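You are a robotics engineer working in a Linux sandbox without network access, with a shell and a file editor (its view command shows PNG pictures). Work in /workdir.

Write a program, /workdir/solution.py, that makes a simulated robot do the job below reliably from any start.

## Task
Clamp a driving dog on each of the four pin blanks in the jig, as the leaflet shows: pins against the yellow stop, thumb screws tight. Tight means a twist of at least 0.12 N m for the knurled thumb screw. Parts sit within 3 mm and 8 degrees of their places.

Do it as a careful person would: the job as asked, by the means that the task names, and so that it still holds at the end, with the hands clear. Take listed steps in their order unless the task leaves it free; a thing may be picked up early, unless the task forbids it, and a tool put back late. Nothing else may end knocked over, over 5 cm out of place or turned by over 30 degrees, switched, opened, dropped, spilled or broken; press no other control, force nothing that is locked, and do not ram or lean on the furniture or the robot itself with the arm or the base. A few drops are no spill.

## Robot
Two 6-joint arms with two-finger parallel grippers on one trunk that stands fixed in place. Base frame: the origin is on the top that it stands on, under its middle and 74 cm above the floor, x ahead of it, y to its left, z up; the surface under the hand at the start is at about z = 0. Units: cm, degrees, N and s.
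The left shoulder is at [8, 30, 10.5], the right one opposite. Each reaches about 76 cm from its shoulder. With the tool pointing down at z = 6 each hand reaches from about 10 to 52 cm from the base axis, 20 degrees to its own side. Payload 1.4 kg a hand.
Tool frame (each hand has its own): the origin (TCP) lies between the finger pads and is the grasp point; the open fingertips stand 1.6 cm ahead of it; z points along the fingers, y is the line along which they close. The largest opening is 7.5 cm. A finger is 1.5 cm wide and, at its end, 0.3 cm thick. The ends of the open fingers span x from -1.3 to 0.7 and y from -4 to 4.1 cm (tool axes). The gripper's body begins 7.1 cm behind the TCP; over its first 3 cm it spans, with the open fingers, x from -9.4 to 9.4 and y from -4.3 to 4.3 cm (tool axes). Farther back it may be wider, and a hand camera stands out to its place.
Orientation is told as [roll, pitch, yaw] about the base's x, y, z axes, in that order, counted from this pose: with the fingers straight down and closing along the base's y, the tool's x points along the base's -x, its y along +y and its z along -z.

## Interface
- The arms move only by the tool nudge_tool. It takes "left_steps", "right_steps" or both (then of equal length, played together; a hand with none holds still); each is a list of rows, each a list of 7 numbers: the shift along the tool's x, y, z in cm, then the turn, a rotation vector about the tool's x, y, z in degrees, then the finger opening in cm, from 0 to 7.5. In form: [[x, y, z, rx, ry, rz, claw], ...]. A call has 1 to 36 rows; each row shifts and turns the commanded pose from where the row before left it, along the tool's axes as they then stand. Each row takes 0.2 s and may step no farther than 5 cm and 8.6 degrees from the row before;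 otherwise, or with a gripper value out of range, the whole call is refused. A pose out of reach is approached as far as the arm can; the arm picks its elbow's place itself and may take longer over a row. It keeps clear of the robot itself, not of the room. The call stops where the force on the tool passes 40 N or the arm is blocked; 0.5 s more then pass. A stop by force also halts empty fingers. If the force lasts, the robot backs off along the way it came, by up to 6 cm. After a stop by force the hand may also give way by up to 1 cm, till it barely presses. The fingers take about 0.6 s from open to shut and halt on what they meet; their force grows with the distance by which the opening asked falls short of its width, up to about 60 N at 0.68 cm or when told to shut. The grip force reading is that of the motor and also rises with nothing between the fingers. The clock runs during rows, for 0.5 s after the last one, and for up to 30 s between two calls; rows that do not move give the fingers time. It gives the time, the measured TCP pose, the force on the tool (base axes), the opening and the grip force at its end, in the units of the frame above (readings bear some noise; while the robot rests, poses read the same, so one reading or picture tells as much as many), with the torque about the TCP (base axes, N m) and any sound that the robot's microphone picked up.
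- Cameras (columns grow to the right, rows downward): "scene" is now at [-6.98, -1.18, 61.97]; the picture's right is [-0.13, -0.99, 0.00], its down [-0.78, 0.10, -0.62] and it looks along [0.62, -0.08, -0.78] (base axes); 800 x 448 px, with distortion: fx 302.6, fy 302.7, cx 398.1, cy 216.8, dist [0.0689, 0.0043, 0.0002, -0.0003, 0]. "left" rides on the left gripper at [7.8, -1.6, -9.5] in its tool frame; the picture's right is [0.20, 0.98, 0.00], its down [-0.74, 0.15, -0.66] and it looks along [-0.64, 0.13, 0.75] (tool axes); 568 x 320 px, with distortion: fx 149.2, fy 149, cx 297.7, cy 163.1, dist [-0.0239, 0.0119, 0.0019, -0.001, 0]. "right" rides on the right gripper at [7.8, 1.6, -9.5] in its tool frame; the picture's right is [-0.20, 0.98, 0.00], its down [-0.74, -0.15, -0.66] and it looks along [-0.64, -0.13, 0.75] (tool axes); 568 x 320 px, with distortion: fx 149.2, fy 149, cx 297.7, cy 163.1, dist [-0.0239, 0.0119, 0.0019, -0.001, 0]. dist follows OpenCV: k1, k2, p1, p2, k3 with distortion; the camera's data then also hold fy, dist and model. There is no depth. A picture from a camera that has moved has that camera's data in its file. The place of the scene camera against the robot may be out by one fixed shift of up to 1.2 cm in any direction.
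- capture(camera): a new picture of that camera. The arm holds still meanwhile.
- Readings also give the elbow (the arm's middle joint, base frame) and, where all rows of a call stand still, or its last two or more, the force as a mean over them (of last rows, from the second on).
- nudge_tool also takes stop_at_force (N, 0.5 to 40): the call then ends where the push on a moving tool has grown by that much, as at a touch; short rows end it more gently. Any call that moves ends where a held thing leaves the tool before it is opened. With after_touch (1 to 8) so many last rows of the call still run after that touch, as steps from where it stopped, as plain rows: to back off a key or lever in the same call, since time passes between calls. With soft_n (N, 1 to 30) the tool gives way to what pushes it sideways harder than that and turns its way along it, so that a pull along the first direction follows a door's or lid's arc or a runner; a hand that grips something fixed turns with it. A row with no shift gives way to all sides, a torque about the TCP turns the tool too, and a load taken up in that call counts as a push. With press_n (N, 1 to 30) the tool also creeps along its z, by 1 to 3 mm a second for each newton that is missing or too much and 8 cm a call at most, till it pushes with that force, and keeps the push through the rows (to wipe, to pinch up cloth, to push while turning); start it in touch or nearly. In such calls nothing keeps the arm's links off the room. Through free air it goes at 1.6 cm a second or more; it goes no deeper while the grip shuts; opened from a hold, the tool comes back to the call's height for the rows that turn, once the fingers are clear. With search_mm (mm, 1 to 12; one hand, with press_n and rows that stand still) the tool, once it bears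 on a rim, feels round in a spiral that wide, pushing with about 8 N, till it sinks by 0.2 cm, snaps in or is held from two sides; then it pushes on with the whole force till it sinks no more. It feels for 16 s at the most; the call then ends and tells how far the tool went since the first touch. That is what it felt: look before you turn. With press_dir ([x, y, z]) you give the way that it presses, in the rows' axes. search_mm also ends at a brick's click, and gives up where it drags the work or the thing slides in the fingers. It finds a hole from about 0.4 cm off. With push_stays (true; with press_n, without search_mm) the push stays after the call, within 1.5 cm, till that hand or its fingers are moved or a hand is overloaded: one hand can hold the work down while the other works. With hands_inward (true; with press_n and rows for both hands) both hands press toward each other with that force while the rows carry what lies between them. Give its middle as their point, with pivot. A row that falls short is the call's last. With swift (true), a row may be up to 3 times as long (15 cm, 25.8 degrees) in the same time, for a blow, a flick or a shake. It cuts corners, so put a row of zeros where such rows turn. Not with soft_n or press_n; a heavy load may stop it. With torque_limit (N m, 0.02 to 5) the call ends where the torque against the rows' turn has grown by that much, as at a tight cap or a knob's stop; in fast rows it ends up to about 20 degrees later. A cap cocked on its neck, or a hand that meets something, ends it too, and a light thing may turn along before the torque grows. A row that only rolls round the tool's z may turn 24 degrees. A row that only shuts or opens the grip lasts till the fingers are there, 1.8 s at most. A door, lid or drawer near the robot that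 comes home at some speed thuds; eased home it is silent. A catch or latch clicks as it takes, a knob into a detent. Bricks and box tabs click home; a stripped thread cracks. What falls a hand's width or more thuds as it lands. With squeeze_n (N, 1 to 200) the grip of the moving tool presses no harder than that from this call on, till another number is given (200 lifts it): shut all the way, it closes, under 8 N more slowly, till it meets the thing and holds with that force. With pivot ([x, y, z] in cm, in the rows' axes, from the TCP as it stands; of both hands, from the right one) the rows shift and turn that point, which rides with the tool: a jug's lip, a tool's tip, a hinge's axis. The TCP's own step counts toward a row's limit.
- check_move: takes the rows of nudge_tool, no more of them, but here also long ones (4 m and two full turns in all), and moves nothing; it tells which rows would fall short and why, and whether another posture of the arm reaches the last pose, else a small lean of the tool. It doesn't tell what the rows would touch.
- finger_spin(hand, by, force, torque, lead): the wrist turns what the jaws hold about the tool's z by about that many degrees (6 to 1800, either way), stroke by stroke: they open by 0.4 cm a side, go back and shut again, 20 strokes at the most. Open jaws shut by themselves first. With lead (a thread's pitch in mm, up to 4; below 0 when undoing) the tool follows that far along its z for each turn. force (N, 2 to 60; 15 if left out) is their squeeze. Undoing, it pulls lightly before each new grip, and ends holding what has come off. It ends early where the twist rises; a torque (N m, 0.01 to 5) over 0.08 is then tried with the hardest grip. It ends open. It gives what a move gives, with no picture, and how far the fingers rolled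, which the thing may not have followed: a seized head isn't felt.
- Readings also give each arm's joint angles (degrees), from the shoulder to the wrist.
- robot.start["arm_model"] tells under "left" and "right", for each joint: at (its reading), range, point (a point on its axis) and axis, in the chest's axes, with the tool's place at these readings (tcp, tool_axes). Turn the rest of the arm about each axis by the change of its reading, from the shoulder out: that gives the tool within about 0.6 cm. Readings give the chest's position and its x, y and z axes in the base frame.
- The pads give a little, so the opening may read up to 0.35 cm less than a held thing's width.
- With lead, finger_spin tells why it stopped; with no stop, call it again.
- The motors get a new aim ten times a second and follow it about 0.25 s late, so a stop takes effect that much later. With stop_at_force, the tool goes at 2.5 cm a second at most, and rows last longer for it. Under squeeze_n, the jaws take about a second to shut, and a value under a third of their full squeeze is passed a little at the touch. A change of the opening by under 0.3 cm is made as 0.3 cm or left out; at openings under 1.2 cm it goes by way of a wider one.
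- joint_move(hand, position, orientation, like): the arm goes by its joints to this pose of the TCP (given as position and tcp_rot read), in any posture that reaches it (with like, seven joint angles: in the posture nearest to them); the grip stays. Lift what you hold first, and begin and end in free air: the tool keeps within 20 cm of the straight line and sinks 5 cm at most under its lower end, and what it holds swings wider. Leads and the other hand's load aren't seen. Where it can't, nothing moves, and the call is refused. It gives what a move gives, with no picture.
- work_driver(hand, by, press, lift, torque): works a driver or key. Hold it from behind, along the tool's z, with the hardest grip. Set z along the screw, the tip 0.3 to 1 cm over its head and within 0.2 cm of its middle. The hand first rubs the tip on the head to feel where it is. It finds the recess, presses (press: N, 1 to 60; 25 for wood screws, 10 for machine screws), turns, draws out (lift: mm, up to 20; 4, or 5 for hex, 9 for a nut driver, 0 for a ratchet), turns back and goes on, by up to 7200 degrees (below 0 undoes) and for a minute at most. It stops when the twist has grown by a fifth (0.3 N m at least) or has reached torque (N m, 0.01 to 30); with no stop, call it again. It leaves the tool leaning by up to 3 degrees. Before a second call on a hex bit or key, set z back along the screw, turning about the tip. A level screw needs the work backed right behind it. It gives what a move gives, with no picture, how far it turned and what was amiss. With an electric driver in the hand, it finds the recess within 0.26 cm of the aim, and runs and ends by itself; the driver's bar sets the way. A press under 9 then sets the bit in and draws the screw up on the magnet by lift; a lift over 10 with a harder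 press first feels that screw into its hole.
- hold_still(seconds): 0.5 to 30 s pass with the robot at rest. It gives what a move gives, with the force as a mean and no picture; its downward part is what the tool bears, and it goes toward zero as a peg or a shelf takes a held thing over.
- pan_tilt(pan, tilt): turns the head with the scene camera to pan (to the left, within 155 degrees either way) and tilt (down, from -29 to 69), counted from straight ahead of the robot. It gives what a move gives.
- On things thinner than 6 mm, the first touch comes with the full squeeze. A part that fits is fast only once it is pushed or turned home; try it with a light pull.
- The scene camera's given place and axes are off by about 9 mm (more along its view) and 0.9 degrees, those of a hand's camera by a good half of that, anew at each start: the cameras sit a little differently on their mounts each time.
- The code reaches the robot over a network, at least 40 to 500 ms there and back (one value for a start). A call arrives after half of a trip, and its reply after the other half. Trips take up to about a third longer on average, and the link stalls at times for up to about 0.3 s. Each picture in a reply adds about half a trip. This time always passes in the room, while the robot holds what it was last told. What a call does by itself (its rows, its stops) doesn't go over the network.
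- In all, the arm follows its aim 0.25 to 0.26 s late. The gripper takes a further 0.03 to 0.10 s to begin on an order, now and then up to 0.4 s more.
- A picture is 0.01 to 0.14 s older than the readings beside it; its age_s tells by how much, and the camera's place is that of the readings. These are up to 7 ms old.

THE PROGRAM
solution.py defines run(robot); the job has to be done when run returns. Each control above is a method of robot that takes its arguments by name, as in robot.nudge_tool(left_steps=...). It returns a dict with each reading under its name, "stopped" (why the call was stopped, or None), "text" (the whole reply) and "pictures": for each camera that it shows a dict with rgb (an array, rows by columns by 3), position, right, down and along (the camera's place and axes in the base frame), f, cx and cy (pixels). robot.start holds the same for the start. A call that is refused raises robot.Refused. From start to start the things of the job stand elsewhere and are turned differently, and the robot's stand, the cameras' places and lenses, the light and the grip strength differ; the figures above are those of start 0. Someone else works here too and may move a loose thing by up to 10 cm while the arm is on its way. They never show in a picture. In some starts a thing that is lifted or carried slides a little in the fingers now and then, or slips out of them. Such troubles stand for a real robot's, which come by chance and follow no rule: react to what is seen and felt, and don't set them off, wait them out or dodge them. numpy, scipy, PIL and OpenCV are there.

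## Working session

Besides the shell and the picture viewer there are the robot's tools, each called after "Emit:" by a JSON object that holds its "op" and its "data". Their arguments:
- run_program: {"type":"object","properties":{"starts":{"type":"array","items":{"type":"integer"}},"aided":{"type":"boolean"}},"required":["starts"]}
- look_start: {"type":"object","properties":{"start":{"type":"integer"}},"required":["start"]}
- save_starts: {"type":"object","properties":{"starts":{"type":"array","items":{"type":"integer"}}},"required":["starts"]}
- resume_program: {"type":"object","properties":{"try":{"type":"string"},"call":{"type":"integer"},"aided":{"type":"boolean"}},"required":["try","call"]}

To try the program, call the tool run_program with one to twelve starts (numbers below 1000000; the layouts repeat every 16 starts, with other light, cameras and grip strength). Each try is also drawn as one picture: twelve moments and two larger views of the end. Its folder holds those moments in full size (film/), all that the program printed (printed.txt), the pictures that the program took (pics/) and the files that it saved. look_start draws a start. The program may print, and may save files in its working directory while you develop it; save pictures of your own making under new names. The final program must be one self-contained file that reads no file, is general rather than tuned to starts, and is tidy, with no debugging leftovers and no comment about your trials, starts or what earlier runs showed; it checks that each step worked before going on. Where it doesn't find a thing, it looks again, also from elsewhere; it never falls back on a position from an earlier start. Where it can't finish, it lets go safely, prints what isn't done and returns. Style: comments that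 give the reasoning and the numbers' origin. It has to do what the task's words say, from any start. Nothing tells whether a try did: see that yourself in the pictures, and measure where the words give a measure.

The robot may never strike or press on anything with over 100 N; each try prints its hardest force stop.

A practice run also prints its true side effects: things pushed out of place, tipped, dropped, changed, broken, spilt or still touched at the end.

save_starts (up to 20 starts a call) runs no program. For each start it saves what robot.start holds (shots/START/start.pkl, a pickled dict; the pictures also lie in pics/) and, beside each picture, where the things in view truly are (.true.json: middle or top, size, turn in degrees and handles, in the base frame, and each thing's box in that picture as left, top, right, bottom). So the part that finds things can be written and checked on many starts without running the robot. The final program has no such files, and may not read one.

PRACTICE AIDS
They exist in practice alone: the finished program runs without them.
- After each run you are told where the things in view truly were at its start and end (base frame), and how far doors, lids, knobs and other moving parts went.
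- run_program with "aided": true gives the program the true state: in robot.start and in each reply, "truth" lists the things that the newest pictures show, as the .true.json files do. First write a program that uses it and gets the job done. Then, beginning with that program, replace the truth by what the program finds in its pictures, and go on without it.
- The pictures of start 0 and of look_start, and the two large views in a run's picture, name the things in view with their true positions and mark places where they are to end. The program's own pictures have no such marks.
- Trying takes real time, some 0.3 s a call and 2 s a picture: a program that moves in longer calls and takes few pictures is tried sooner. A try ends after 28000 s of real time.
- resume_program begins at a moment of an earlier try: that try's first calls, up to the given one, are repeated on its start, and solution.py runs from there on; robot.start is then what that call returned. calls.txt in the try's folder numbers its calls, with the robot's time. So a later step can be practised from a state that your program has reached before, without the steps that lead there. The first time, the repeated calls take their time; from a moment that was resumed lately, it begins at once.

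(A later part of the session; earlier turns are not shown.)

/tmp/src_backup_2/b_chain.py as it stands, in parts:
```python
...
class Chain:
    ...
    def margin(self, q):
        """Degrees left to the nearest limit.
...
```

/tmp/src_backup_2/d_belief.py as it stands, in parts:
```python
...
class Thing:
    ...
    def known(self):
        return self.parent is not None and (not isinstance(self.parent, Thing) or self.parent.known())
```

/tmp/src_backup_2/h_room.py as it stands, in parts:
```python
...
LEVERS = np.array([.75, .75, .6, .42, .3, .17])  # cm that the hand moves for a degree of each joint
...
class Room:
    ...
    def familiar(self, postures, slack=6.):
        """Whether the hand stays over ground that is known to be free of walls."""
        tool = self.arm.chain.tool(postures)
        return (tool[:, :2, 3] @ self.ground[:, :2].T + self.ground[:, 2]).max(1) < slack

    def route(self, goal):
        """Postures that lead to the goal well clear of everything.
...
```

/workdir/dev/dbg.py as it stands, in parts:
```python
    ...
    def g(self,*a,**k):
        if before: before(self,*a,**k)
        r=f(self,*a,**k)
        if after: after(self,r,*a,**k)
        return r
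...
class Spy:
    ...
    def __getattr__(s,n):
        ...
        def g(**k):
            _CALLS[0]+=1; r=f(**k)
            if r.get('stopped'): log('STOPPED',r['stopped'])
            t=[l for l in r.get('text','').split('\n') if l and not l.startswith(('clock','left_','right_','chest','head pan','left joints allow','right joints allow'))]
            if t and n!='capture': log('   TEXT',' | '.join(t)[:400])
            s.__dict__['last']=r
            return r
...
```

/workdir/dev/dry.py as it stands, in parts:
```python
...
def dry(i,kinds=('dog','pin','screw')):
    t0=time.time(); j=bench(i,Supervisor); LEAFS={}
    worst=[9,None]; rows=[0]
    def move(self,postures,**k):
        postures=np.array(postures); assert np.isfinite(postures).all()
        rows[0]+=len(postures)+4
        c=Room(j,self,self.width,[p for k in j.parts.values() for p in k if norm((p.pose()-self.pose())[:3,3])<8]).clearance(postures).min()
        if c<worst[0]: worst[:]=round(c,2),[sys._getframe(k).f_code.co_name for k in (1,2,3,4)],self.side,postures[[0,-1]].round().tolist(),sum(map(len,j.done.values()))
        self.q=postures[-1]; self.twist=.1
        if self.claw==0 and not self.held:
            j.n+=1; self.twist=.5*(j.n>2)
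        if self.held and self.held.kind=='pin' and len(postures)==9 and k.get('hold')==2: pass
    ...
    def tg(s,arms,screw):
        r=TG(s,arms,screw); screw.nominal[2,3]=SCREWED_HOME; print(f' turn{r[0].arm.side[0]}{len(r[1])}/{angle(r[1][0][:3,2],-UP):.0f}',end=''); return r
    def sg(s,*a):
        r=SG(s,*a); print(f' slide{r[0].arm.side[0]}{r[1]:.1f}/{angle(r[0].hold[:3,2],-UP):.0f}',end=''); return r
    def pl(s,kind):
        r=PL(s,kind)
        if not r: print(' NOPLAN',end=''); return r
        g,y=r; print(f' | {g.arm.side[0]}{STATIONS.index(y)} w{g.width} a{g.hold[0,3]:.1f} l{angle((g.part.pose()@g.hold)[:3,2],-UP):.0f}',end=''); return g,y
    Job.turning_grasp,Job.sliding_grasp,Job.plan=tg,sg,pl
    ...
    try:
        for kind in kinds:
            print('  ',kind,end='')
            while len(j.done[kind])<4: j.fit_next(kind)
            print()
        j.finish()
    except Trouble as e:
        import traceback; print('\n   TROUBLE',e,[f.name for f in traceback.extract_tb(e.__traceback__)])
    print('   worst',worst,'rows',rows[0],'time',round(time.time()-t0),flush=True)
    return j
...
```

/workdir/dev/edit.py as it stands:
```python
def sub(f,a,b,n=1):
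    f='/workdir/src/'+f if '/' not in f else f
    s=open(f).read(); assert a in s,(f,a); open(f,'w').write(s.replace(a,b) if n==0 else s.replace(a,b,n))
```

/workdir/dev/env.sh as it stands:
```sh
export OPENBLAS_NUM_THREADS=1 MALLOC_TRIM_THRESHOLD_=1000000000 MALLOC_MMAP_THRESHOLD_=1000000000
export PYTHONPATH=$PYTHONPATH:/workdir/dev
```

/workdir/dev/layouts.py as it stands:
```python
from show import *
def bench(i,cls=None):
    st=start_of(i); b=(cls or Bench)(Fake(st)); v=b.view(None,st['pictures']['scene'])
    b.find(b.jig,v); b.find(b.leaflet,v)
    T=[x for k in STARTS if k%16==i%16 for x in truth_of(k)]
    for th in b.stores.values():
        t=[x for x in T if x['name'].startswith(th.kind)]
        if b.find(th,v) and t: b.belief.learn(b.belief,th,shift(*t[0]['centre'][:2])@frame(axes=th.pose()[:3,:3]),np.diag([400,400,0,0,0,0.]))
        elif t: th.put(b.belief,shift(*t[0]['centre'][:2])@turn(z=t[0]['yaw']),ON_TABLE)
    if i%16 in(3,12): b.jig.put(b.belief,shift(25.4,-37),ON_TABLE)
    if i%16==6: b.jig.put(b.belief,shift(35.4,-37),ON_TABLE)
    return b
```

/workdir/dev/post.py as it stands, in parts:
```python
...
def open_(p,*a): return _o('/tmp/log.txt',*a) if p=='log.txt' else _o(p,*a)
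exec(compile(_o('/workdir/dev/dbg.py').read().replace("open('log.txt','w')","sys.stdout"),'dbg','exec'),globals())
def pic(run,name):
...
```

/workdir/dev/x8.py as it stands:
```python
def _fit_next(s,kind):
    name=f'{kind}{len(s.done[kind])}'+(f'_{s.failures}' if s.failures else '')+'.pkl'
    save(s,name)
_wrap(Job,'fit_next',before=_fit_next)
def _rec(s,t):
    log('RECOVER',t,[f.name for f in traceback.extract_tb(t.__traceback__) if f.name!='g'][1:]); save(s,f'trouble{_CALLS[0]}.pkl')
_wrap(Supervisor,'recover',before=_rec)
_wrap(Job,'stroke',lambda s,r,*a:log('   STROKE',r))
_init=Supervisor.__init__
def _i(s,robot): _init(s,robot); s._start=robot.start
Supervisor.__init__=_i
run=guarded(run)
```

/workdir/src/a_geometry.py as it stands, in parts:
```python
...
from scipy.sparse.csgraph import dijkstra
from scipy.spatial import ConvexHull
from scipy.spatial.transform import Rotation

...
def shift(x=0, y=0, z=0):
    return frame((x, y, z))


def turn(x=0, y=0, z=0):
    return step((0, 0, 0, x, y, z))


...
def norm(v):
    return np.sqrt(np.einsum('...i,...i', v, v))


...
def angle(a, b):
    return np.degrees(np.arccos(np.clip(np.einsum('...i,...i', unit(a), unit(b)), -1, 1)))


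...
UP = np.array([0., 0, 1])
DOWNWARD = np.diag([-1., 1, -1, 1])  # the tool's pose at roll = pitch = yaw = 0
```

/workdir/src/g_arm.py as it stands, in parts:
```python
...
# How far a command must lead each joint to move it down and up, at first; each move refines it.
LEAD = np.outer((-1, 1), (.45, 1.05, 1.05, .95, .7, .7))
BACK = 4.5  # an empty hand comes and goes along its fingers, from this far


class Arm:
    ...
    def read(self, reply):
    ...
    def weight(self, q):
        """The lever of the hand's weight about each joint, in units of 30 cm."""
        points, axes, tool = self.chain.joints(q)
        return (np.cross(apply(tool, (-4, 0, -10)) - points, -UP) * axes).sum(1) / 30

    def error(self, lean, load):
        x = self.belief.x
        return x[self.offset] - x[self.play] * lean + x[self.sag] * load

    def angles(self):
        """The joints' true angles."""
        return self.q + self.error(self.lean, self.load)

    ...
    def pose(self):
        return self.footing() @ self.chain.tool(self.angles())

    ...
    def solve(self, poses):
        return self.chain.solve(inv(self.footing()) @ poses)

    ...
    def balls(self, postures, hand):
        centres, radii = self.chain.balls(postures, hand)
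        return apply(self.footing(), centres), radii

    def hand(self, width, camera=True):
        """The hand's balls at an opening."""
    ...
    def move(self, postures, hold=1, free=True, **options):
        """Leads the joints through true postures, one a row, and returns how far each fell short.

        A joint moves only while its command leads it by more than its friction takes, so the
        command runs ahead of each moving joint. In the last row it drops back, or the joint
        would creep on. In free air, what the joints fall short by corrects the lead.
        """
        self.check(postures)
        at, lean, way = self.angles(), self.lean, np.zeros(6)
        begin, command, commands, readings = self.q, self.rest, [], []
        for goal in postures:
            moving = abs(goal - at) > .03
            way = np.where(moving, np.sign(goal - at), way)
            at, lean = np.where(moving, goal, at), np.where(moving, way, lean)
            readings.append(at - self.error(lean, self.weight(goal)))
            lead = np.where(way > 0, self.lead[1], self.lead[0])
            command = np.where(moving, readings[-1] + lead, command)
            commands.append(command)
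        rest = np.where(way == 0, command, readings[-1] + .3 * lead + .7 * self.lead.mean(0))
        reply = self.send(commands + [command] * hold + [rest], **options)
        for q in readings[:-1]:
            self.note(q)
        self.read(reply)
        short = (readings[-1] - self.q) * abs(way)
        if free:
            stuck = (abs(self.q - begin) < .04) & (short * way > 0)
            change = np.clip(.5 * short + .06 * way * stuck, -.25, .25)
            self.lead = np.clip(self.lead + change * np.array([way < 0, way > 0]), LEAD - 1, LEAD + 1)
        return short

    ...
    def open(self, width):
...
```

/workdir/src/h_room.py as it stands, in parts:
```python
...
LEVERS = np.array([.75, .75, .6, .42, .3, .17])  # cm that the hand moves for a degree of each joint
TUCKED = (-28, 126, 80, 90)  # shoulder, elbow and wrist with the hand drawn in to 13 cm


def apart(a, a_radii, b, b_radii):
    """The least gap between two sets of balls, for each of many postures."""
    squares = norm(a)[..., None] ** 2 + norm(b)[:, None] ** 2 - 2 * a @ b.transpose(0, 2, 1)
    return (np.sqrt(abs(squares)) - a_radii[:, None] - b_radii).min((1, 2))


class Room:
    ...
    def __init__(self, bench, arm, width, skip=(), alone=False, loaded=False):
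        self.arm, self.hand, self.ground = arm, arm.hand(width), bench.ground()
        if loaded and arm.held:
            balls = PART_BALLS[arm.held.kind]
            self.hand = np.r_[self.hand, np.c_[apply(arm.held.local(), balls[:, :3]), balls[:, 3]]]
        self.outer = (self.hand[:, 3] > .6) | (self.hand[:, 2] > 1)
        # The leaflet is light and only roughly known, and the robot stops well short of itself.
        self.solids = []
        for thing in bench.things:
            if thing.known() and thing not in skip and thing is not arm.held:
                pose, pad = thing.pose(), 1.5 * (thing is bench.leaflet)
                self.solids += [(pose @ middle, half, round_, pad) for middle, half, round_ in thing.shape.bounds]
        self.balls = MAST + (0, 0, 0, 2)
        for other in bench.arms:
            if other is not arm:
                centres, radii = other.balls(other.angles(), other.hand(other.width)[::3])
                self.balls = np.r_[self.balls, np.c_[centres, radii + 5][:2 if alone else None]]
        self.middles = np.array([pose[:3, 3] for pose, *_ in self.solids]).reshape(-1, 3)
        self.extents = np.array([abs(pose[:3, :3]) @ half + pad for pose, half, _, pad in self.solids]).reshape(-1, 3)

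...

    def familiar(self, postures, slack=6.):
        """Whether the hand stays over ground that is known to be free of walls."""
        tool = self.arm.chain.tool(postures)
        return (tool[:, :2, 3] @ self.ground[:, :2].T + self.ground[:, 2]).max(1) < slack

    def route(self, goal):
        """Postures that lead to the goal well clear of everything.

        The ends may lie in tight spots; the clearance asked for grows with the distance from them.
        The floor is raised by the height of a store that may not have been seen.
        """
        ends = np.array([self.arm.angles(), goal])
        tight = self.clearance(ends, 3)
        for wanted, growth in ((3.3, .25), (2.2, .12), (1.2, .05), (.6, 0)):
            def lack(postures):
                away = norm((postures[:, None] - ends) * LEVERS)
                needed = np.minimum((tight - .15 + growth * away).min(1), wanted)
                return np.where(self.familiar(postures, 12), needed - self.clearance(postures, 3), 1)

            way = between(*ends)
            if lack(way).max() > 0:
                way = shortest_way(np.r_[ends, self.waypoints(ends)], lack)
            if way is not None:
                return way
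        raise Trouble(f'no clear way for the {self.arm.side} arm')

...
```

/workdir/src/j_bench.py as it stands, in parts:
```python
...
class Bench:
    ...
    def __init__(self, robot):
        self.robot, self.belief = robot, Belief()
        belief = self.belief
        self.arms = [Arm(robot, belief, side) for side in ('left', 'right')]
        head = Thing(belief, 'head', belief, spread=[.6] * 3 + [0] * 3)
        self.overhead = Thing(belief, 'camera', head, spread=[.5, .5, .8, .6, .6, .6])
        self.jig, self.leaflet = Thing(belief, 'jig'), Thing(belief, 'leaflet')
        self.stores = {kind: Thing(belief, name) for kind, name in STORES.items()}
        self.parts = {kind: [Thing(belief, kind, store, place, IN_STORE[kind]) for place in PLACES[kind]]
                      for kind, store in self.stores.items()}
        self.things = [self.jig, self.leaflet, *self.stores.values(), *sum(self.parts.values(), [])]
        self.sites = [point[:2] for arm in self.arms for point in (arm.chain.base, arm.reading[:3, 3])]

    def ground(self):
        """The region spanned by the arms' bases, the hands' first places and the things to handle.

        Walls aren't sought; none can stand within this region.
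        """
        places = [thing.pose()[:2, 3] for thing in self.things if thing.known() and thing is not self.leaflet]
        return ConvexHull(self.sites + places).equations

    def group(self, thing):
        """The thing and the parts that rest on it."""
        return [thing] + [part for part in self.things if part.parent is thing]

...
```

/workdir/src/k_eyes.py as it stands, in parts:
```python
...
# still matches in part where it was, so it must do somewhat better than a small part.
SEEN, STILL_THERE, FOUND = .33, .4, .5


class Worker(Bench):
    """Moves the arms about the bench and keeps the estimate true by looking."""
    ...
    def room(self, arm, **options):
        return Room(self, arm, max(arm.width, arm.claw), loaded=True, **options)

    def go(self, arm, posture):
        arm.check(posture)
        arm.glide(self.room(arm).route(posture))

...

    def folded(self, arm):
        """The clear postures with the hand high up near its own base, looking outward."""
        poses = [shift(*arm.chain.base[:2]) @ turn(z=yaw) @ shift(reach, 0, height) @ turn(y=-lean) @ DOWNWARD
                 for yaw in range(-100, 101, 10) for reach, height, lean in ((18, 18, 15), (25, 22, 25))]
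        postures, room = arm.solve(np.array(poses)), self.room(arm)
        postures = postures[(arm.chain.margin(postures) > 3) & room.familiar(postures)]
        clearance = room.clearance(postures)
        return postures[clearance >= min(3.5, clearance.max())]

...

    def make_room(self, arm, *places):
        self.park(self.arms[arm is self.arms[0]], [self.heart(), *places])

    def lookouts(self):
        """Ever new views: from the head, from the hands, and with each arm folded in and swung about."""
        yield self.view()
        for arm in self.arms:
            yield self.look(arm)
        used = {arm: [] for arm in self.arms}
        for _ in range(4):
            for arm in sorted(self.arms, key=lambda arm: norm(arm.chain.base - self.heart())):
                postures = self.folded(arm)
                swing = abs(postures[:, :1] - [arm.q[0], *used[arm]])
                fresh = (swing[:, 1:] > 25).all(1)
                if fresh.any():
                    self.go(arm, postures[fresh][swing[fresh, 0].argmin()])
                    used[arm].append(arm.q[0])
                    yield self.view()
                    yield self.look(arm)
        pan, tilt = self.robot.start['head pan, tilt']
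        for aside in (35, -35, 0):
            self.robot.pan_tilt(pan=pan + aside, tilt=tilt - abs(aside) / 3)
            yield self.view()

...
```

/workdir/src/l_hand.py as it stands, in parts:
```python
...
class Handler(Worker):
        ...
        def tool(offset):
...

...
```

```bash
cd /workdir && . dev/env.sh && cat > /tmp/e3.py <<'E'
from edit import sub
sub('g_arm.py','''LEAD = np.outer((-1, 1), (.45, 1.05, 1.05, .95, .7, .7))
''','''LEAD = np.outer((-1, 1), (.45, 1.05, 1.05, .95, .7, .7))
# Friction grows with the load on a joint. The lead's factor with no load, and for each unit of it:
IDLE, LOADED = np.array([1, .15, .1, .85, 1, 1]), np.array([0, .85, .95, 1.3, 0, 0])
''')
sub('g_arm.py','''            readings.append(at - self.error(lean, self.weight(goal)))
            lead = np.where(way > 0, self.lead[1], self.lead[0])
''','''            load = self.weight(goal)
            readings.append(at - self.error(lean, load))
            leads = self.lead * (IDLE + LOADED * abs(load))
            lead = np.where(way > 0, leads[1], leads[0])
''')
sub('g_arm.py',".3 * lead + .7 * self.lead.mean(0))",".3 * lead + .7 * leads.mean(0))")
sub('h_room.py','''def apart(''','''BEARINGS = np.array([turn(z=yaw)[:2, 0] for yaw in range(0, 360, 15)]).T


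def extent(centres, radii):
    """How far a set of balls reaches toward each bearing."""
    return (centres[..., :2] @ BEARINGS + radii[:, None]).max(-2)


def apart(''')
sub('h_room.py','''

BEARINGS = np.array([turn(z=yaw)[:2, 0] for yaw in range(0, 360, 15)]).T
''','''BEARINGS = np.array([turn(z=yaw)[:2, 0] for yaw in range(0, 360, 15)]).T
''')
sub('h_room.py','80, 90)  # shoulder, elbow and wrist with the hand drawn in to 13 cm','80, 90)  # shoulder, elbow and wrist with the hand drawn in to 13 cm\n')
sub('h_room.py',"self.arm, self.hand, self.ground = arm, arm.hand(width), bench.ground()","self.arm, self.hand, self.open_to = arm, arm.hand(width), bench.open_to()")
s=open('/workdir/src/h_room.py').read()
a=s.index('    def familiar('); b=s.index('    def route(')
open('/workdir/src/h_room.py','w').write(s[:a]+s[b:])
sub('h_room.py','''        The floor is raised by the height of a store that may not have been seen.
''','''        The floor is raised by the height of a store that may not have been seen. A wall may stand
        wherever nothing is known to be, so the arm swings out no farther than the ends need.
''')
sub('h_room.py','''        for wanted, growth in ((3.3, .25), (2.2, .12), (1.2, .05), (.6, 0)):
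''','''        limit = np.maximum(self.open_to, extent(*self.arm.balls(ends, self.hand)).max(0))
        for wanted, growth, slack in ((3.3, .25, .3), (2.2, .12, .3), (1.2, .05, 1), (.6, 0, 8)):
''')
sub('h_room.py','''                return np.where(self.familiar(postures, 12), needed - self.clearance(postures, 3), 1)
''','''                beyond = (extent(*self.arm.balls(postures, self.hand)) - limit).max(1) - slack
                return np.maximum(needed - self.clearance(postures, 3), beyond)
''')
sub('j_bench.py','''    def ground(self):
        """The region spanned by the arms' bases, the hands' first places and the things to handle.

        Walls aren't sought; none can stand within this region.
        """
        places = [thing.pose()[:2, 3] for thing in self.things if thing.known() and thing is not self.leaflet]
        return ConvexHull(self.sites + places).equations
''','''        # No wall stands where the arms were at first, nor within elbow room of their bases.
        self.unwalled = [extent(*arm.balls(arm.angles(), arm.hand(arm.width))) for arm in self.arms]
        self.unwalled.append(extent(np.array([arm.chain.base for arm in self.arms]), np.full(2, 16)))

    def places(self):
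        return [thing.pose()[:2, 3] for thing in self.things if thing.known() and thing is not self.leaflet]

    def open_to(self):
        """How far toward each bearing there is no wall. Walls aren't sought in the pictures."""
        return np.max(self.unwalled + [place @ BEARINGS + 5 for place in self.places()], 0)
''')
sub('j_bench.py','''arm.reading[:3, 3])]

        # No wall''','''arm.reading[:3, 3])]
        # No wall''')
sub('k_eyes.py','''        """The clear postures with the hand high up near its own base, looking outward."""''','''        """The clear postures with the hand high up near its own base, looking outward.

        For fear of walls it stays close to the ground between the bases, the hands' first places
        and the things to handle.
        """''')
sub('k_eyes.py','''        postures, room = arm.solve(np.array(poses)), self.room(arm)
        postures = postures[(arm.chain.margin(postures) > 3) & room.familiar(postures)]
        clearance = room.clearance(postures)
''','''        poses, ground = np.array(poses), ConvexHull(self.sites + self.places()).equations
        postures = arm.solve(poses[(poses[:, :2, 3] @ ground[:, :2].T + ground[:, 2]).max(1) < 6])
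        postures = postures[arm.chain.margin(postures) > 3]
        clearance = self.room(arm).clearance(postures)
''')
D='/workdir/dev/dry.py'
sub(D,"        self.q=postures[-1]; self.twist=.1","        EXT[:]=np.maximum(EXT,extent(*self.balls(postures,self.hand(self.width))).max(0)[::6])\n        self.q=postures[-1]; self.twist=.1")
sub(D,"worst=[9,None]; rows=[0]","worst=[9,None]; rows=[0]; EXT=np.zeros(4)")
sub(D,"print('   worst',worst,","print('   ext +x+y-x-y',EXT.round(1),'worst',worst[0],worst[1][2:],")
sub(D,"print(f' turn{r[0].arm.side[0]}{len(r[1])}/{angle(r[1][0][:3,2],-UP):.0f}',end='')","print(f' t{r[0].arm.side[0]}{len(r[1])}/{angle(r[1][0][:3,2],-UP):.0f}',end='')")
sub(D,"print(f' slide{r[0].arm.side[0]}{r[1]:.1f}/{angle(r[0].hold[:3,2],-UP):.0f}',end='')","print(f' s{r[0].arm.side[0]}{r[1]:.1f}',end='')")
sub(D," w{g.width} a{g.hold[0,3]:.1f} l{"," l{")
sub('/workdir/dev/dbg.py',"'left joints allow',","'stops so far','left joints allow',")
E
python /tmp/e3.py; sed -n 1,14p src/h_room.py; cd dev;  (timeout 570 python dry.py 15 0 2 3 1 > /tmp/d15.txt 2>&1 &  timeout 570 python dry.py 14 12 6 4 9 > /tmp/d2.txt 2>&1; wait); cat /tmp/d15.txt /tmp/d2.txt | grep -v '^   dog\|^   pin\|^   screw' | cut -c1-220
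```

```text
# ---------------------------------------------------------------------------- keeping clear

FAR = 4.  # clearances beyond this are all the same
LEVERS = np.array([.75, .75, .6, .42, .3, .17])  # cm that the hand moves for a degree of each joint
TUCKED = (-28, 126, 80, 90)  # shoulder, elbow and wrist with the hand drawn in to 13 cm

BEARINGS = np.array([turn(z=yaw)[:2, 0] for yaw in range(0, 360, 15)]).T


def extent(centres, radii):
    """How far a set of balls reaches toward each bearing."""
    return (centres[..., :2] @ BEARINGS + radii[:, None]).max(-2)


layout 15 leaflet True
   ext +x+y-x-y [79.7 41.6 10.3 49.2] worst -0.7 ['draw_closer', 'fetch'] rows 2619 time 58
layout 0 leaflet True
   ext +x+y-x-y [77.5 41.6  7.6 43.6] worst 0.23 ['insert', 'place'] rows 2487 time 55
layout 2 leaflet True
   ext +x+y-x-y [78.  41.6  7.5 44.9] worst 0.23 ['insert', 'place'] rows 2379 time 55
layout 3 leaflet True
   ext +x+y-x-y [53.   9.5 10.6 77.4] worst 0.31 ['reach', 'reach'] rows 2775 time 127
layout 1 leaflet True
   ext +x+y-x-y [52.1 43.6  6.5 62.5] worst 0.31 ['reach', 'reach'] rows 2808 time 77
layout 14 leaflet False
   ext +x+y-x-y [79.  41.6  4.  43.6] worst 0.23 ['insert', 'place'] rows 2523 time 53
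layout 12 leaflet True
   ext +x+y-x-y [41.6 10.1 10.6 76.2] worst 0.31 ['reach', 'reach'] rows 2778 time 131
layout 6 leaflet True
   ext +x+y-x-y [54.   1.8  5.9 75.1] worst 0.27 ['insert', 'place'] rows 2675 time 75
layout 4 leaflet True
   ext +x+y-x-y [53.1 43.6 10.2 62.5] worst 0.31 ['reach', 'reach'] rows 2779 time 70
layout 9 leaflet True
   ext +x+y-x-y [52.5 43.6  6.8 62. ] worst -4.0 ['reach', 'reach'] rows 2841 time 78
```

```bash
cd /workdir && . dev/env.sh && python - <<'E'
from edit import sub
D='/workdir/dev/dry.py'
sub(D,"        self.q=postures[-1]; self.twist=.1","        e=extent(*self.balls(postures,self.hand(self.width))).max(0)[18]\n        if c<0 or (e>47.7 and i%16 in(0,2,14,15)): print('\\n  !!',round(c,1),round(e,1),self.side,[sys._getframe(k).f_code.co_name for k in (1,2,3,4,5)],postures[[0,-1]].round().tolist())\n        self.q=postures[-1]; self.twist=.1")
E
cd dev;  (timeout 570 python dry.py 15 > /tmp/d15.txt 2>&1 &  timeout 570 python dry.py 9 > /tmp/d2.txt 2>&1; wait); cat /tmp/d15.txt /tmp/d2.txt | cut -c1-220
```

```text
layout 15 leaflet True
   dog | r3 l30 | r2 l15 | r0 l7 | r1 l7
   pin | l0 l37
  !! 4.0 48.7 right ['glide', 'go', 'park', 'make_room', 'fetch'] [[34.0, 32.0, 63.0, 76.0, 94.0, 35.0], [-30.0, -14.0, 96.0, 73.0, 90.0, 0.0]]
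 sl2.4 sl2.4 | l1 l47 sl2.4 sl2.4 | l2 l57 sl2.4 sl2.4 NOPLAN
  !! -0.7 -10.9 left ['glide', 'straight', 'draw_closer', 'fetch', 'fit_next'] [[10.0, 54.0, 61.0, 15.0, 90.0, -0.0], [16.0, 46.0, 74.0, 12.0, 109.0, 17.0]]
 | l3 l59 sl2.4 sl2.4
   screw | r0 l15
  !! 3.6 48.7 right ['glide', 'go', 'reach', 'reach', 'take'] [[-28.0, -14.0, 95.0, 71.0, 92.0, 1.0], [72.0, 34.0, 70.0, 62.0, 91.0, 4.0]]
 tr25/5 | r1 l22 tr25/5 | r2 l22 tr16/20 | r3 l30 tr13/35

  !! 1.1 49.2 right ['glide', 'go', 'park', 'finish', 'dry'] [[15.0, 41.0, 30.0, 85.0, 65.0, -47.0], [-30.0, -14.0, 96.0, 73.0, 90.0, 0.0]]
   ext +x+y-x-y [79.7 41.6 10.3 49.2] worst -0.7 ['draw_closer', 'fetch'] rows 2619 time 57
layout 9 leaflet True
   dog | r2 l0 | r3 l7 | r1 l0 | r0 l0
   pin | l3 l7 sl2.4 sl2.4 | l2 l7 sl2.4 sl2.4 | r0 l19
  !! -1.6 58.5 right ['glide', 'go', 'reach', 'reach', 'take'] [[-58.0, -14.0, 95.0, 73.0, 90.0, -2.0], [70.0, 31.0, 68.0, 61.0, 85.0, -82.0]]

  !! -2.6 34.6 right ['glide', 'go', 'reach', 'reach', 'take'] [[71.0, 33.0, 70.0, 58.0, 85.0, -82.0], [71.0, 35.0, 72.0, 55.0, 85.0, -82.0]]

  !! -3.2 34.6 right ['glide', 'straight', 'reach', 'reach', 'take'] [[71.0, 35.0, 72.0, 54.0, 85.0, -82.0], [71.0, 37.0, 73.0, 51.0, 85.0, -81.0]]

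  !! -3.7 34.6 right ['glide', 'straight', 'reach', 'reach', 'take'] [[71.0, 37.0, 73.0, 51.0, 85.0, -81.0], [71.0, 39.0, 74.0, 48.0, 85.0, -81.0]]

  !! -3.7 34.6 right ['glide', 'straight', 'take', 'fetch', 'fit_next'] [[71.0, 39.0, 73.0, 49.0, 85.0, -81.0], [71.0, 39.0, 69.0, 53.0, 85.0, -81.0]]

  !! -2.5 35.8 right ['glide', 'go', 'bring', 'lay', 'place'] [[70.0, 37.0, 70.0, 54.0, 86.0, -79.0], [6.0, -10.0, 111.0, 72.0, 91.0, 6.0]]
 sr2.4 sr2.4 | r1 l19
  !! -1.0 35.8 right ['glide', 'go', 'reach', 'reach', 'take'] [[8.0, -9.0, 114.0, 65.0, 91.0, 4.0], [69.0, 44.0, 36.0, 81.0, 85.0, -83.0]]

  !! -2.8 34.6 right ['glide', 'go', 'reach', 'reach', 'take'] [[67.0, 43.0, 40.0, 77.0, 85.0, -84.0], [70.0, 47.0, 51.0, 63.0, 85.0, -82.0]]

  !! -3.3 34.6 right ['glide', 'straight', 'reach', 'reach', 'take'] [[70.0, 47.0, 52.0, 62.0, 85.0, -82.0], [70.0, 49.0, 52.0, 60.0, 85.0, -82.0]]

  !! -4.0 34.6 right ['glide', 'straight', 'reach', 'reach', 'take'] [[70.0, 49.0, 53.0, 60.0, 85.0, -82.0], [71.0, 51.0, 53.0, 57.0, 85.0, -82.0]]

  !! -4.0 34.6 right ['glide', 'straight', 'take', 'fetch', 'fit_next'] [[70.0, 51.0, 52.0, 58.0, 85.0, -82.0], [70.0, 52.0, 47.0, 63.0, 85.0, -82.0]]

  !! -3.0 35.9 right ['glide', 'go', 'bring', 'lay', 'place'] [[69.0, 50.0, 48.0, 63.0, 85.0, -80.0], [22.0, -6.0, 107.0, 72.0, 93.0, 22.0]]
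 sr2.4 sr2.4
   screw | r0 l7 tr25/5 | r1 l7 tr25/5 | r2 l7 tr25/5 | r3 l15 tr25/5
   ext +x+y-x-y [52.5 43.6  6.8 62. ] worst -4.0 ['reach', 'reach'] rows 2841 time 76
```

```bash
cd /workdir && for d in $(ls -d runs/01[6-9]_* runs/02*_*); do [ -f $d/log.txt ] || continue; n=$(sed '/^PLAN/,$d' $d/log.txt | grep -c '^-- view'); if [ $n -gt 3 ]; then echo -n "$d views $n: "; sed '/^PLAN/,$d' $d/log.txt | grep -E '^-- view|find .* True|move ' | sed 's/.*move \(.\)[a-z]* .* q \[ *\([-0-9.]*\).*/[\1 \2]/; s/-- view [0-9]* \([a-z]*\).*/\1/; s/ *find \(.*\) True.*/+\1/' | tr '\n' ' ' | cut -c1-230; echo; fi; done | head -30
```

```text
runs/016_start4 views 22: right [r 5.4] right [r 5.4] right right [r 11.5] right [r -2.3] right [r 11.5] right [r -2.2] right [r 11.6] right [r -2.1] right [r 11.7] right [r -2.1] right [r 11.7] right [r -2.2] right [r 11.7] right [r -2.3] right [r 11.6] r

runs/017_start4 views 12: [r 11.6] [r -2.2] right [r 11.7] [r -2.2] right [r 11.7] [r -2.2] right [r 11.6] [r -2.3] right [r 11.6] [r -2.2] right [r 11.8] [r -2.2] right [r 11.7] [r -2.2] right [r 11.6] [r -2.] right [r 11.6] [r -2.1] right [r 11.5] [r -2.

runs/018_start4 views 10: [r 8.5] [r 0.6] right [r 8.4] [r 0.7] right [r 8.6] [r 0.8] right [r 8.3] [r 0.7] right [r 8.5] [r 0.7] right [r 8.4] [r 0.9] right [r 8.5] [r 0.8] right [r 8.2] [r 0.8] right [r 8.3] [r 0.9] right [r 8.3] [r 0.9] right [r 8.6] 

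runs/019_start4 views 91: scene +jig +leaflet +dog block +pin rest +screw block left right [r 21.6] right [r 21.8] right [r 21.7] right [r 22.3] right [r 45.1] right [r 45.3] right [r 45.3] right [r 45.6] right [r 9.5] right [r 8.9] right [r 8.8] right [r 

runs/019_start5 views 91: scene +jig +leaflet +dog block +pin rest +screw block left right [r 21.5] right [r 21.6] right [r 22.] right [r 22.9] right [r 46.2] right [r 46.4] right [r 46.3] right [r 46.4] right [r 9.4] right [r 8.9] right [r 8.9] right [r 9

runs/019_start7 views 91: scene +jig +leaflet +dog block +pin rest +screw block left right [r 18.] right [r 18.] right [r 18.] right [r 18.7] right [r 46.1] right [r 46.2] right [r 46.2] right [r 46.5] right [r 10.2] right [r 9.7] right [r 9.7] right [r 10

runs/020_start11 views 6: left right scene +jig +leaflet +dog block +pin rest scene left right +screw block 

runs/020_start13 views 6: left right scene +jig +leaflet +dog block +pin rest scene left right +screw block 

runs/020_start24 views 6: left right scene +jig +leaflet +dog block +pin rest scene left right +screw block 

runs/020_start6 views 5: left right scene +jig +leaflet +pin rest +screw block scene left +dog block 

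runs/023_start6 views 6: left right scene +jig +leaflet +pin rest +screw block scene left right +dog block 
```

```bash
cd /workdir && . dev/env.sh && cat > /tmp/e4.py <<'E'
from edit import sub
s=open('/workdir/src/k_eyes.py').read()
a=s.index('    def folded('); b=s.index('    def make_room(')
s=s[:a]+'''    def folded(self, arm, folds):
        """The postures with the hand drawn in that are clear of all things and of any wall."""
        poses = [shift(*arm.chain.base[:2]) @ turn(z=yaw) @ shift(reach, 0, height) @ turn(y=-lean) @ DOWNWARD
                 for yaw in range(-100, 101, 10) for reach, height, lean in folds]
        postures, room = arm.solve(np.array(poses)), self.room(arm)
        postures = postures[arm.chain.margin(postures) > 3]
        clearance = np.minimum(room.clearance(postures), 3.5 - room.beyond(postures, room.open_to))
        return postures[clearance >= min(3.5, clearance.max())]

    def park(self, arm, places):
        """Folds an arm away from the places where the other will work, which then stands 32 cm tall."""
        postures = np.r_[[arm.angles()], self.folded(arm, LOOKOUTS + [UPRIGHT])]
        away = arm.chain.tool(postures)[:, None, :3, 3] - np.array(places) * (1, 1, 0)
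        away[..., 2] = np.maximum(away[..., 2] - 32, 0)
        best = np.argmax(np.minimum(norm(away).min(1), 28) - norm((postures - arm.angles()) * LEVERS) / 10)
        if norm(postures[best] - postures[0]) > 5:
            self.go(arm, postures[best])

'''+s[b:]
open('/workdir/src/k_eyes.py','w').write(s)
sub('k_eyes.py',"postures = self.folded(arm)\n","postures = self.folded(arm, LOOKOUTS)\n")
sub('k_eyes.py',"FOUND = .33, .4, .5\n","FOUND = .33, .4, .5\n# Hands drawn in, as (distance from the arm's base, height, lean of the fingers from straight down).\nLOOKOUTS, UPRIGHT = [(18, 18, 15), (25, 22, 25)], (26, 56, 90)\n")
sub('h_room.py','''    def route(self, goal):''','''    def beyond(self, postures, limit):
        return (extent(*self.arm.balls(postures, self.hand)) - limit).max(1)

    def route(self, goal):''')
sub('h_room.py','''                beyond = (extent(*self.arm.balls(postures, self.hand)) - limit).max(1) - slack
                return np.maximum(needed - self.clearance(postures, 3), beyond)
''','''                return np.maximum(needed - self.clearance(postures, 3), self.beyond(postures, limit) - slack)
''')
s=open('/workdir/src/j_bench.py').read()
s=s.replace("        self.sites = [point[:2] for arm in self.arms for point in (arm.chain.base, arm.reading[:3, 3])]\n","")
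a=s.index('    def places('); b=s.index('    def group(')
s=s[:a]+'''    def open_to(self):
        """How far toward each bearing there is no wall. Walls aren't sought in the pictures."""
        places = [thing.pose()[:2, 3] for thing in self.things if thing.known()]
        return np.max(self.unwalled + [place @ BEARINGS + 5 for place in places], 0)

'''+s[b:]
open('/workdir/src/j_bench.py','w').write(s)
sub('a_geometry.py','from scipy.spatial import ConvexHull\n','')
sub('/workdir/dev/dry.py',"        if c<0 or","        if self.chain.tool(postures[-1])[2,3]>52: print(' UP'+self.side[0],postures[-1].round().astype(int),end='')\n        if c<0 or")
E
python /tmp/e4.py; cd dev;  (timeout 570 python dry.py 15 0 3 5 > /tmp/d15.txt 2>&1 &  timeout 570 python dry.py 9 6 8 10 > /tmp/d2.txt 2>&1; wait); cat /tmp/d15.txt /tmp/d2.txt | sed 's/ [st][lr][0-9./]*//g; s/  */ /g'| cut -c1-200
```

```text
layout 15 leaflet True
 dog | r3 l30 | r2 l15 | r0 l7 | r1 l7
 pin | l0 l37 UPr [ 40 -15 43 61 90 0] | l1 l47 | l2 l57 NOPLAN
 !! -0.7 -10.9 left ['glide', 'straight', 'draw_closer', 'fetch', 'fit_next'] [[10.0, 54.0, 61.0, 15.0, 90.0, -0.0], [16.0, 46.0, 74.0, 12.0, 109.0, 17.0]]
 | l3 l59
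 screw | r0 l15 UPl [ 10 -14 43 61 90 0] | r1 l22 | r2 l22 | r3 l30 UPl [ 0 -14 43 61 90 0]
 UPr [ 10 -15 43 61 90 0] ext +x+y-x-y [79.7 37.3 10.3 46.7] worst -0.7 ['draw_closer', 'fetch'] rows 2586 time 61
layout 0 leaflet True
 dog | r3 l30 | r2 l15 | r0 l7 | r1 l7
 pin | l0 l51 UPr [ 40 -15 44 61 90 0] | l1 l60 | l2 l50 | l3 l60
 screw | r0 l15 UPl [ 10 -15 44 61 90 0] | r1 l15 | r2 l22 UPl [ 0 -15 44 61 90 0] | r3 l30
 UPr [ 20 -15 44 61 90 0] ext +x+y-x-y [77.5 37.3 8.3 41.4] worst 0.23 ['insert', 'place'] rows 2485 time 56
layout 3 leaflet True
 dog | r2 l8 | r1 l8 | r3 l8 | r0 l15
 pin | r2 l7 | r3 l0 | r0 l7 | r1 l7
 screw | r1 l7 | r0 l7 | r2 l7 | r3 l7
 UPr [-70 -15 44 61 90 0] ext +x+y-x-y [53.3 9.5 10.6 77.4] worst 0.2 ['reach', 'reach'] rows 2773 time 139
layout 5 leaflet True
 dog | r2 l0 | r3 l7 | r0 l0 | r1 l0
 pin | l3 l7 | l2 l7 | l1 l15 | r0 l29 UPl [ 70 -15 44 61 90 0]
 screw | r0 l8 | r1 l8 | r2 l8 | r3 l15
 UPr [ 50 -15 44 61 90 0] ext +x+y-x-y [53.3 43.8 10.2 61.9] worst 0.31 ['reach', 'reach'] rows 2799 time 76
layout 9 leaflet True
 dog | r2 l0 | r3 l7 | r1 l0 | r0 l0
 pin | l3 l7 UPr [-10 -15 44 61 90 0] | l2 l7 | r0 l19 UPl [ 70 -15 43 61 90 0] | r1 l19
 screw | r0 l7 | r1 l7 | r2 l7 | r3 l15
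 UPr [ 50 -15 44 61 90 0] ext +x+y-x-y [52.5 43.8 8.2 62. ] worst 0.31 ['reach', 'reach'] rows 2809 time 82
layout 6 leaflet True
 dog | r3 l8 | r2 l15 | r1 l15 | r0 l23
 pin | r1 l12 | r0 l12 | r3 l7 | r2 l12
 screw | r2 l7 | r3 l7 | r1 l7 | r0 l15
 UPr [-50 -15 43 61 90 0] ext +x+y-x-y [54.1 1.8 5.9 75.1] worst 0.27 ['insert', 'place'] rows 2685 time 75
layout 8 leaflet True
 dog | r0 l0 | r3 l7 | r1 l0 | r2 l7
 pin | l3 l8 UPr [ 70 -15 44 61 90 0] UPr [ 80 -15 44 61 90 0] | l2 l8 | l1 l15 | r0 l23 UPl [ 60 -15 43 61 90 0]
 screw | r1 l8 | r2 l8 | r0 l0 | r3 l8
 UPr [ 50 -15 44 61 90 0] ext +x+y-x-y [52.3 43.2 7.2 62.3] worst 0.31 ['reach', 'reach'] rows 2789 time 83
layout 10 leaflet True
 dog | r0 l0 | r3 l8 | r1 l0 | r2 l0
 pin | l3 l7 UPr [ 70 -15 44 61 90 0] UPr [ 80 -15 44 61 90 0] | l2 l7 | l1 l15 | r0 l23 UPl [ 60 -15 44 61 90 0]
 screw | r0 l7 | r1 l7 | r2 l7 | r3 l15
 UPr [ 50 -15 44 61 90 0] ext +x+y-x-y [52.7 43.2 6.5 62.2] worst 0.31 ['reach', 'reach'] rows 2781 time 77
```

```bash
cd /workdir && . dev/env.sh && python - <<'E'
from edit import sub
sub('k_eyes.py','(26, 56, 90)','(26, 60, 90)')
E
cd dev && timeout 300 python dry.py 8 | sed 's/ [st][lr][0-9./]*//g; s/  */ /g'| cut -c1-200; cd ..; python dev/build.py dev/dbg.py dev/x8.py
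```

```text
layout 8 leaflet True
 dog | r0 l0 | r3 l7 | r1 l0 | r2 l7
 pin | l3 l8 | l2 l8 | l1 l15 | r0 l23
 !! -1.2 55.7 right ['glide', 'go', 'reach', 'reach', 'take'] [[-48.0, -13.0, 95.0, 73.0, 90.0, -1.0], [70.0, 36.0, 58.0, 67.0, 77.0, -83.0]]

 !! -3.4 34.6 right ['glide', 'go', 'reach', 'reach', 'take'] [[70.0, 37.0, 59.0, 65.0, 77.0, -83.0], [71.0, 40.0, 63.0, 57.0, 78.0, -82.0]]

 !! -3.9 34.6 right ['glide', 'straight', 'reach', 'reach', 'take'] [[72.0, 40.0, 64.0, 56.0, 78.0, -82.0], [72.0, 42.0, 64.0, 54.0, 78.0, -81.0]]

 !! -4.2 34.6 right ['glide', 'straight', 'reach', 'reach', 'take'] [[72.0, 42.0, 64.0, 53.0, 78.0, -81.0], [73.0, 45.0, 65.0, 50.0, 78.0, -81.0]]

 !! -4.2 34.6 right ['glide', 'straight', 'take', 'fetch', 'fit_next'] [[73.0, 45.0, 64.0, 51.0, 78.0, -81.0], [73.0, 44.0, 60.0, 56.0, 78.0, -81.0]]

 !! -3.4 36.4 right ['glide', 'go', 'bring', 'lay', 'place'] [[71.0, 43.0, 61.0, 56.0, 79.0, -79.0], [7.0, -18.0, 117.0, 67.0, 92.0, 7.0]]

 screw | r1 l8 | r2 l8 | r0 l0 | r3 l8
 ext +x+y-x-y [52.3 43.6 7.2 62.3] worst -4.23 ['take', 'fetch'] rows 2820 time 82
```

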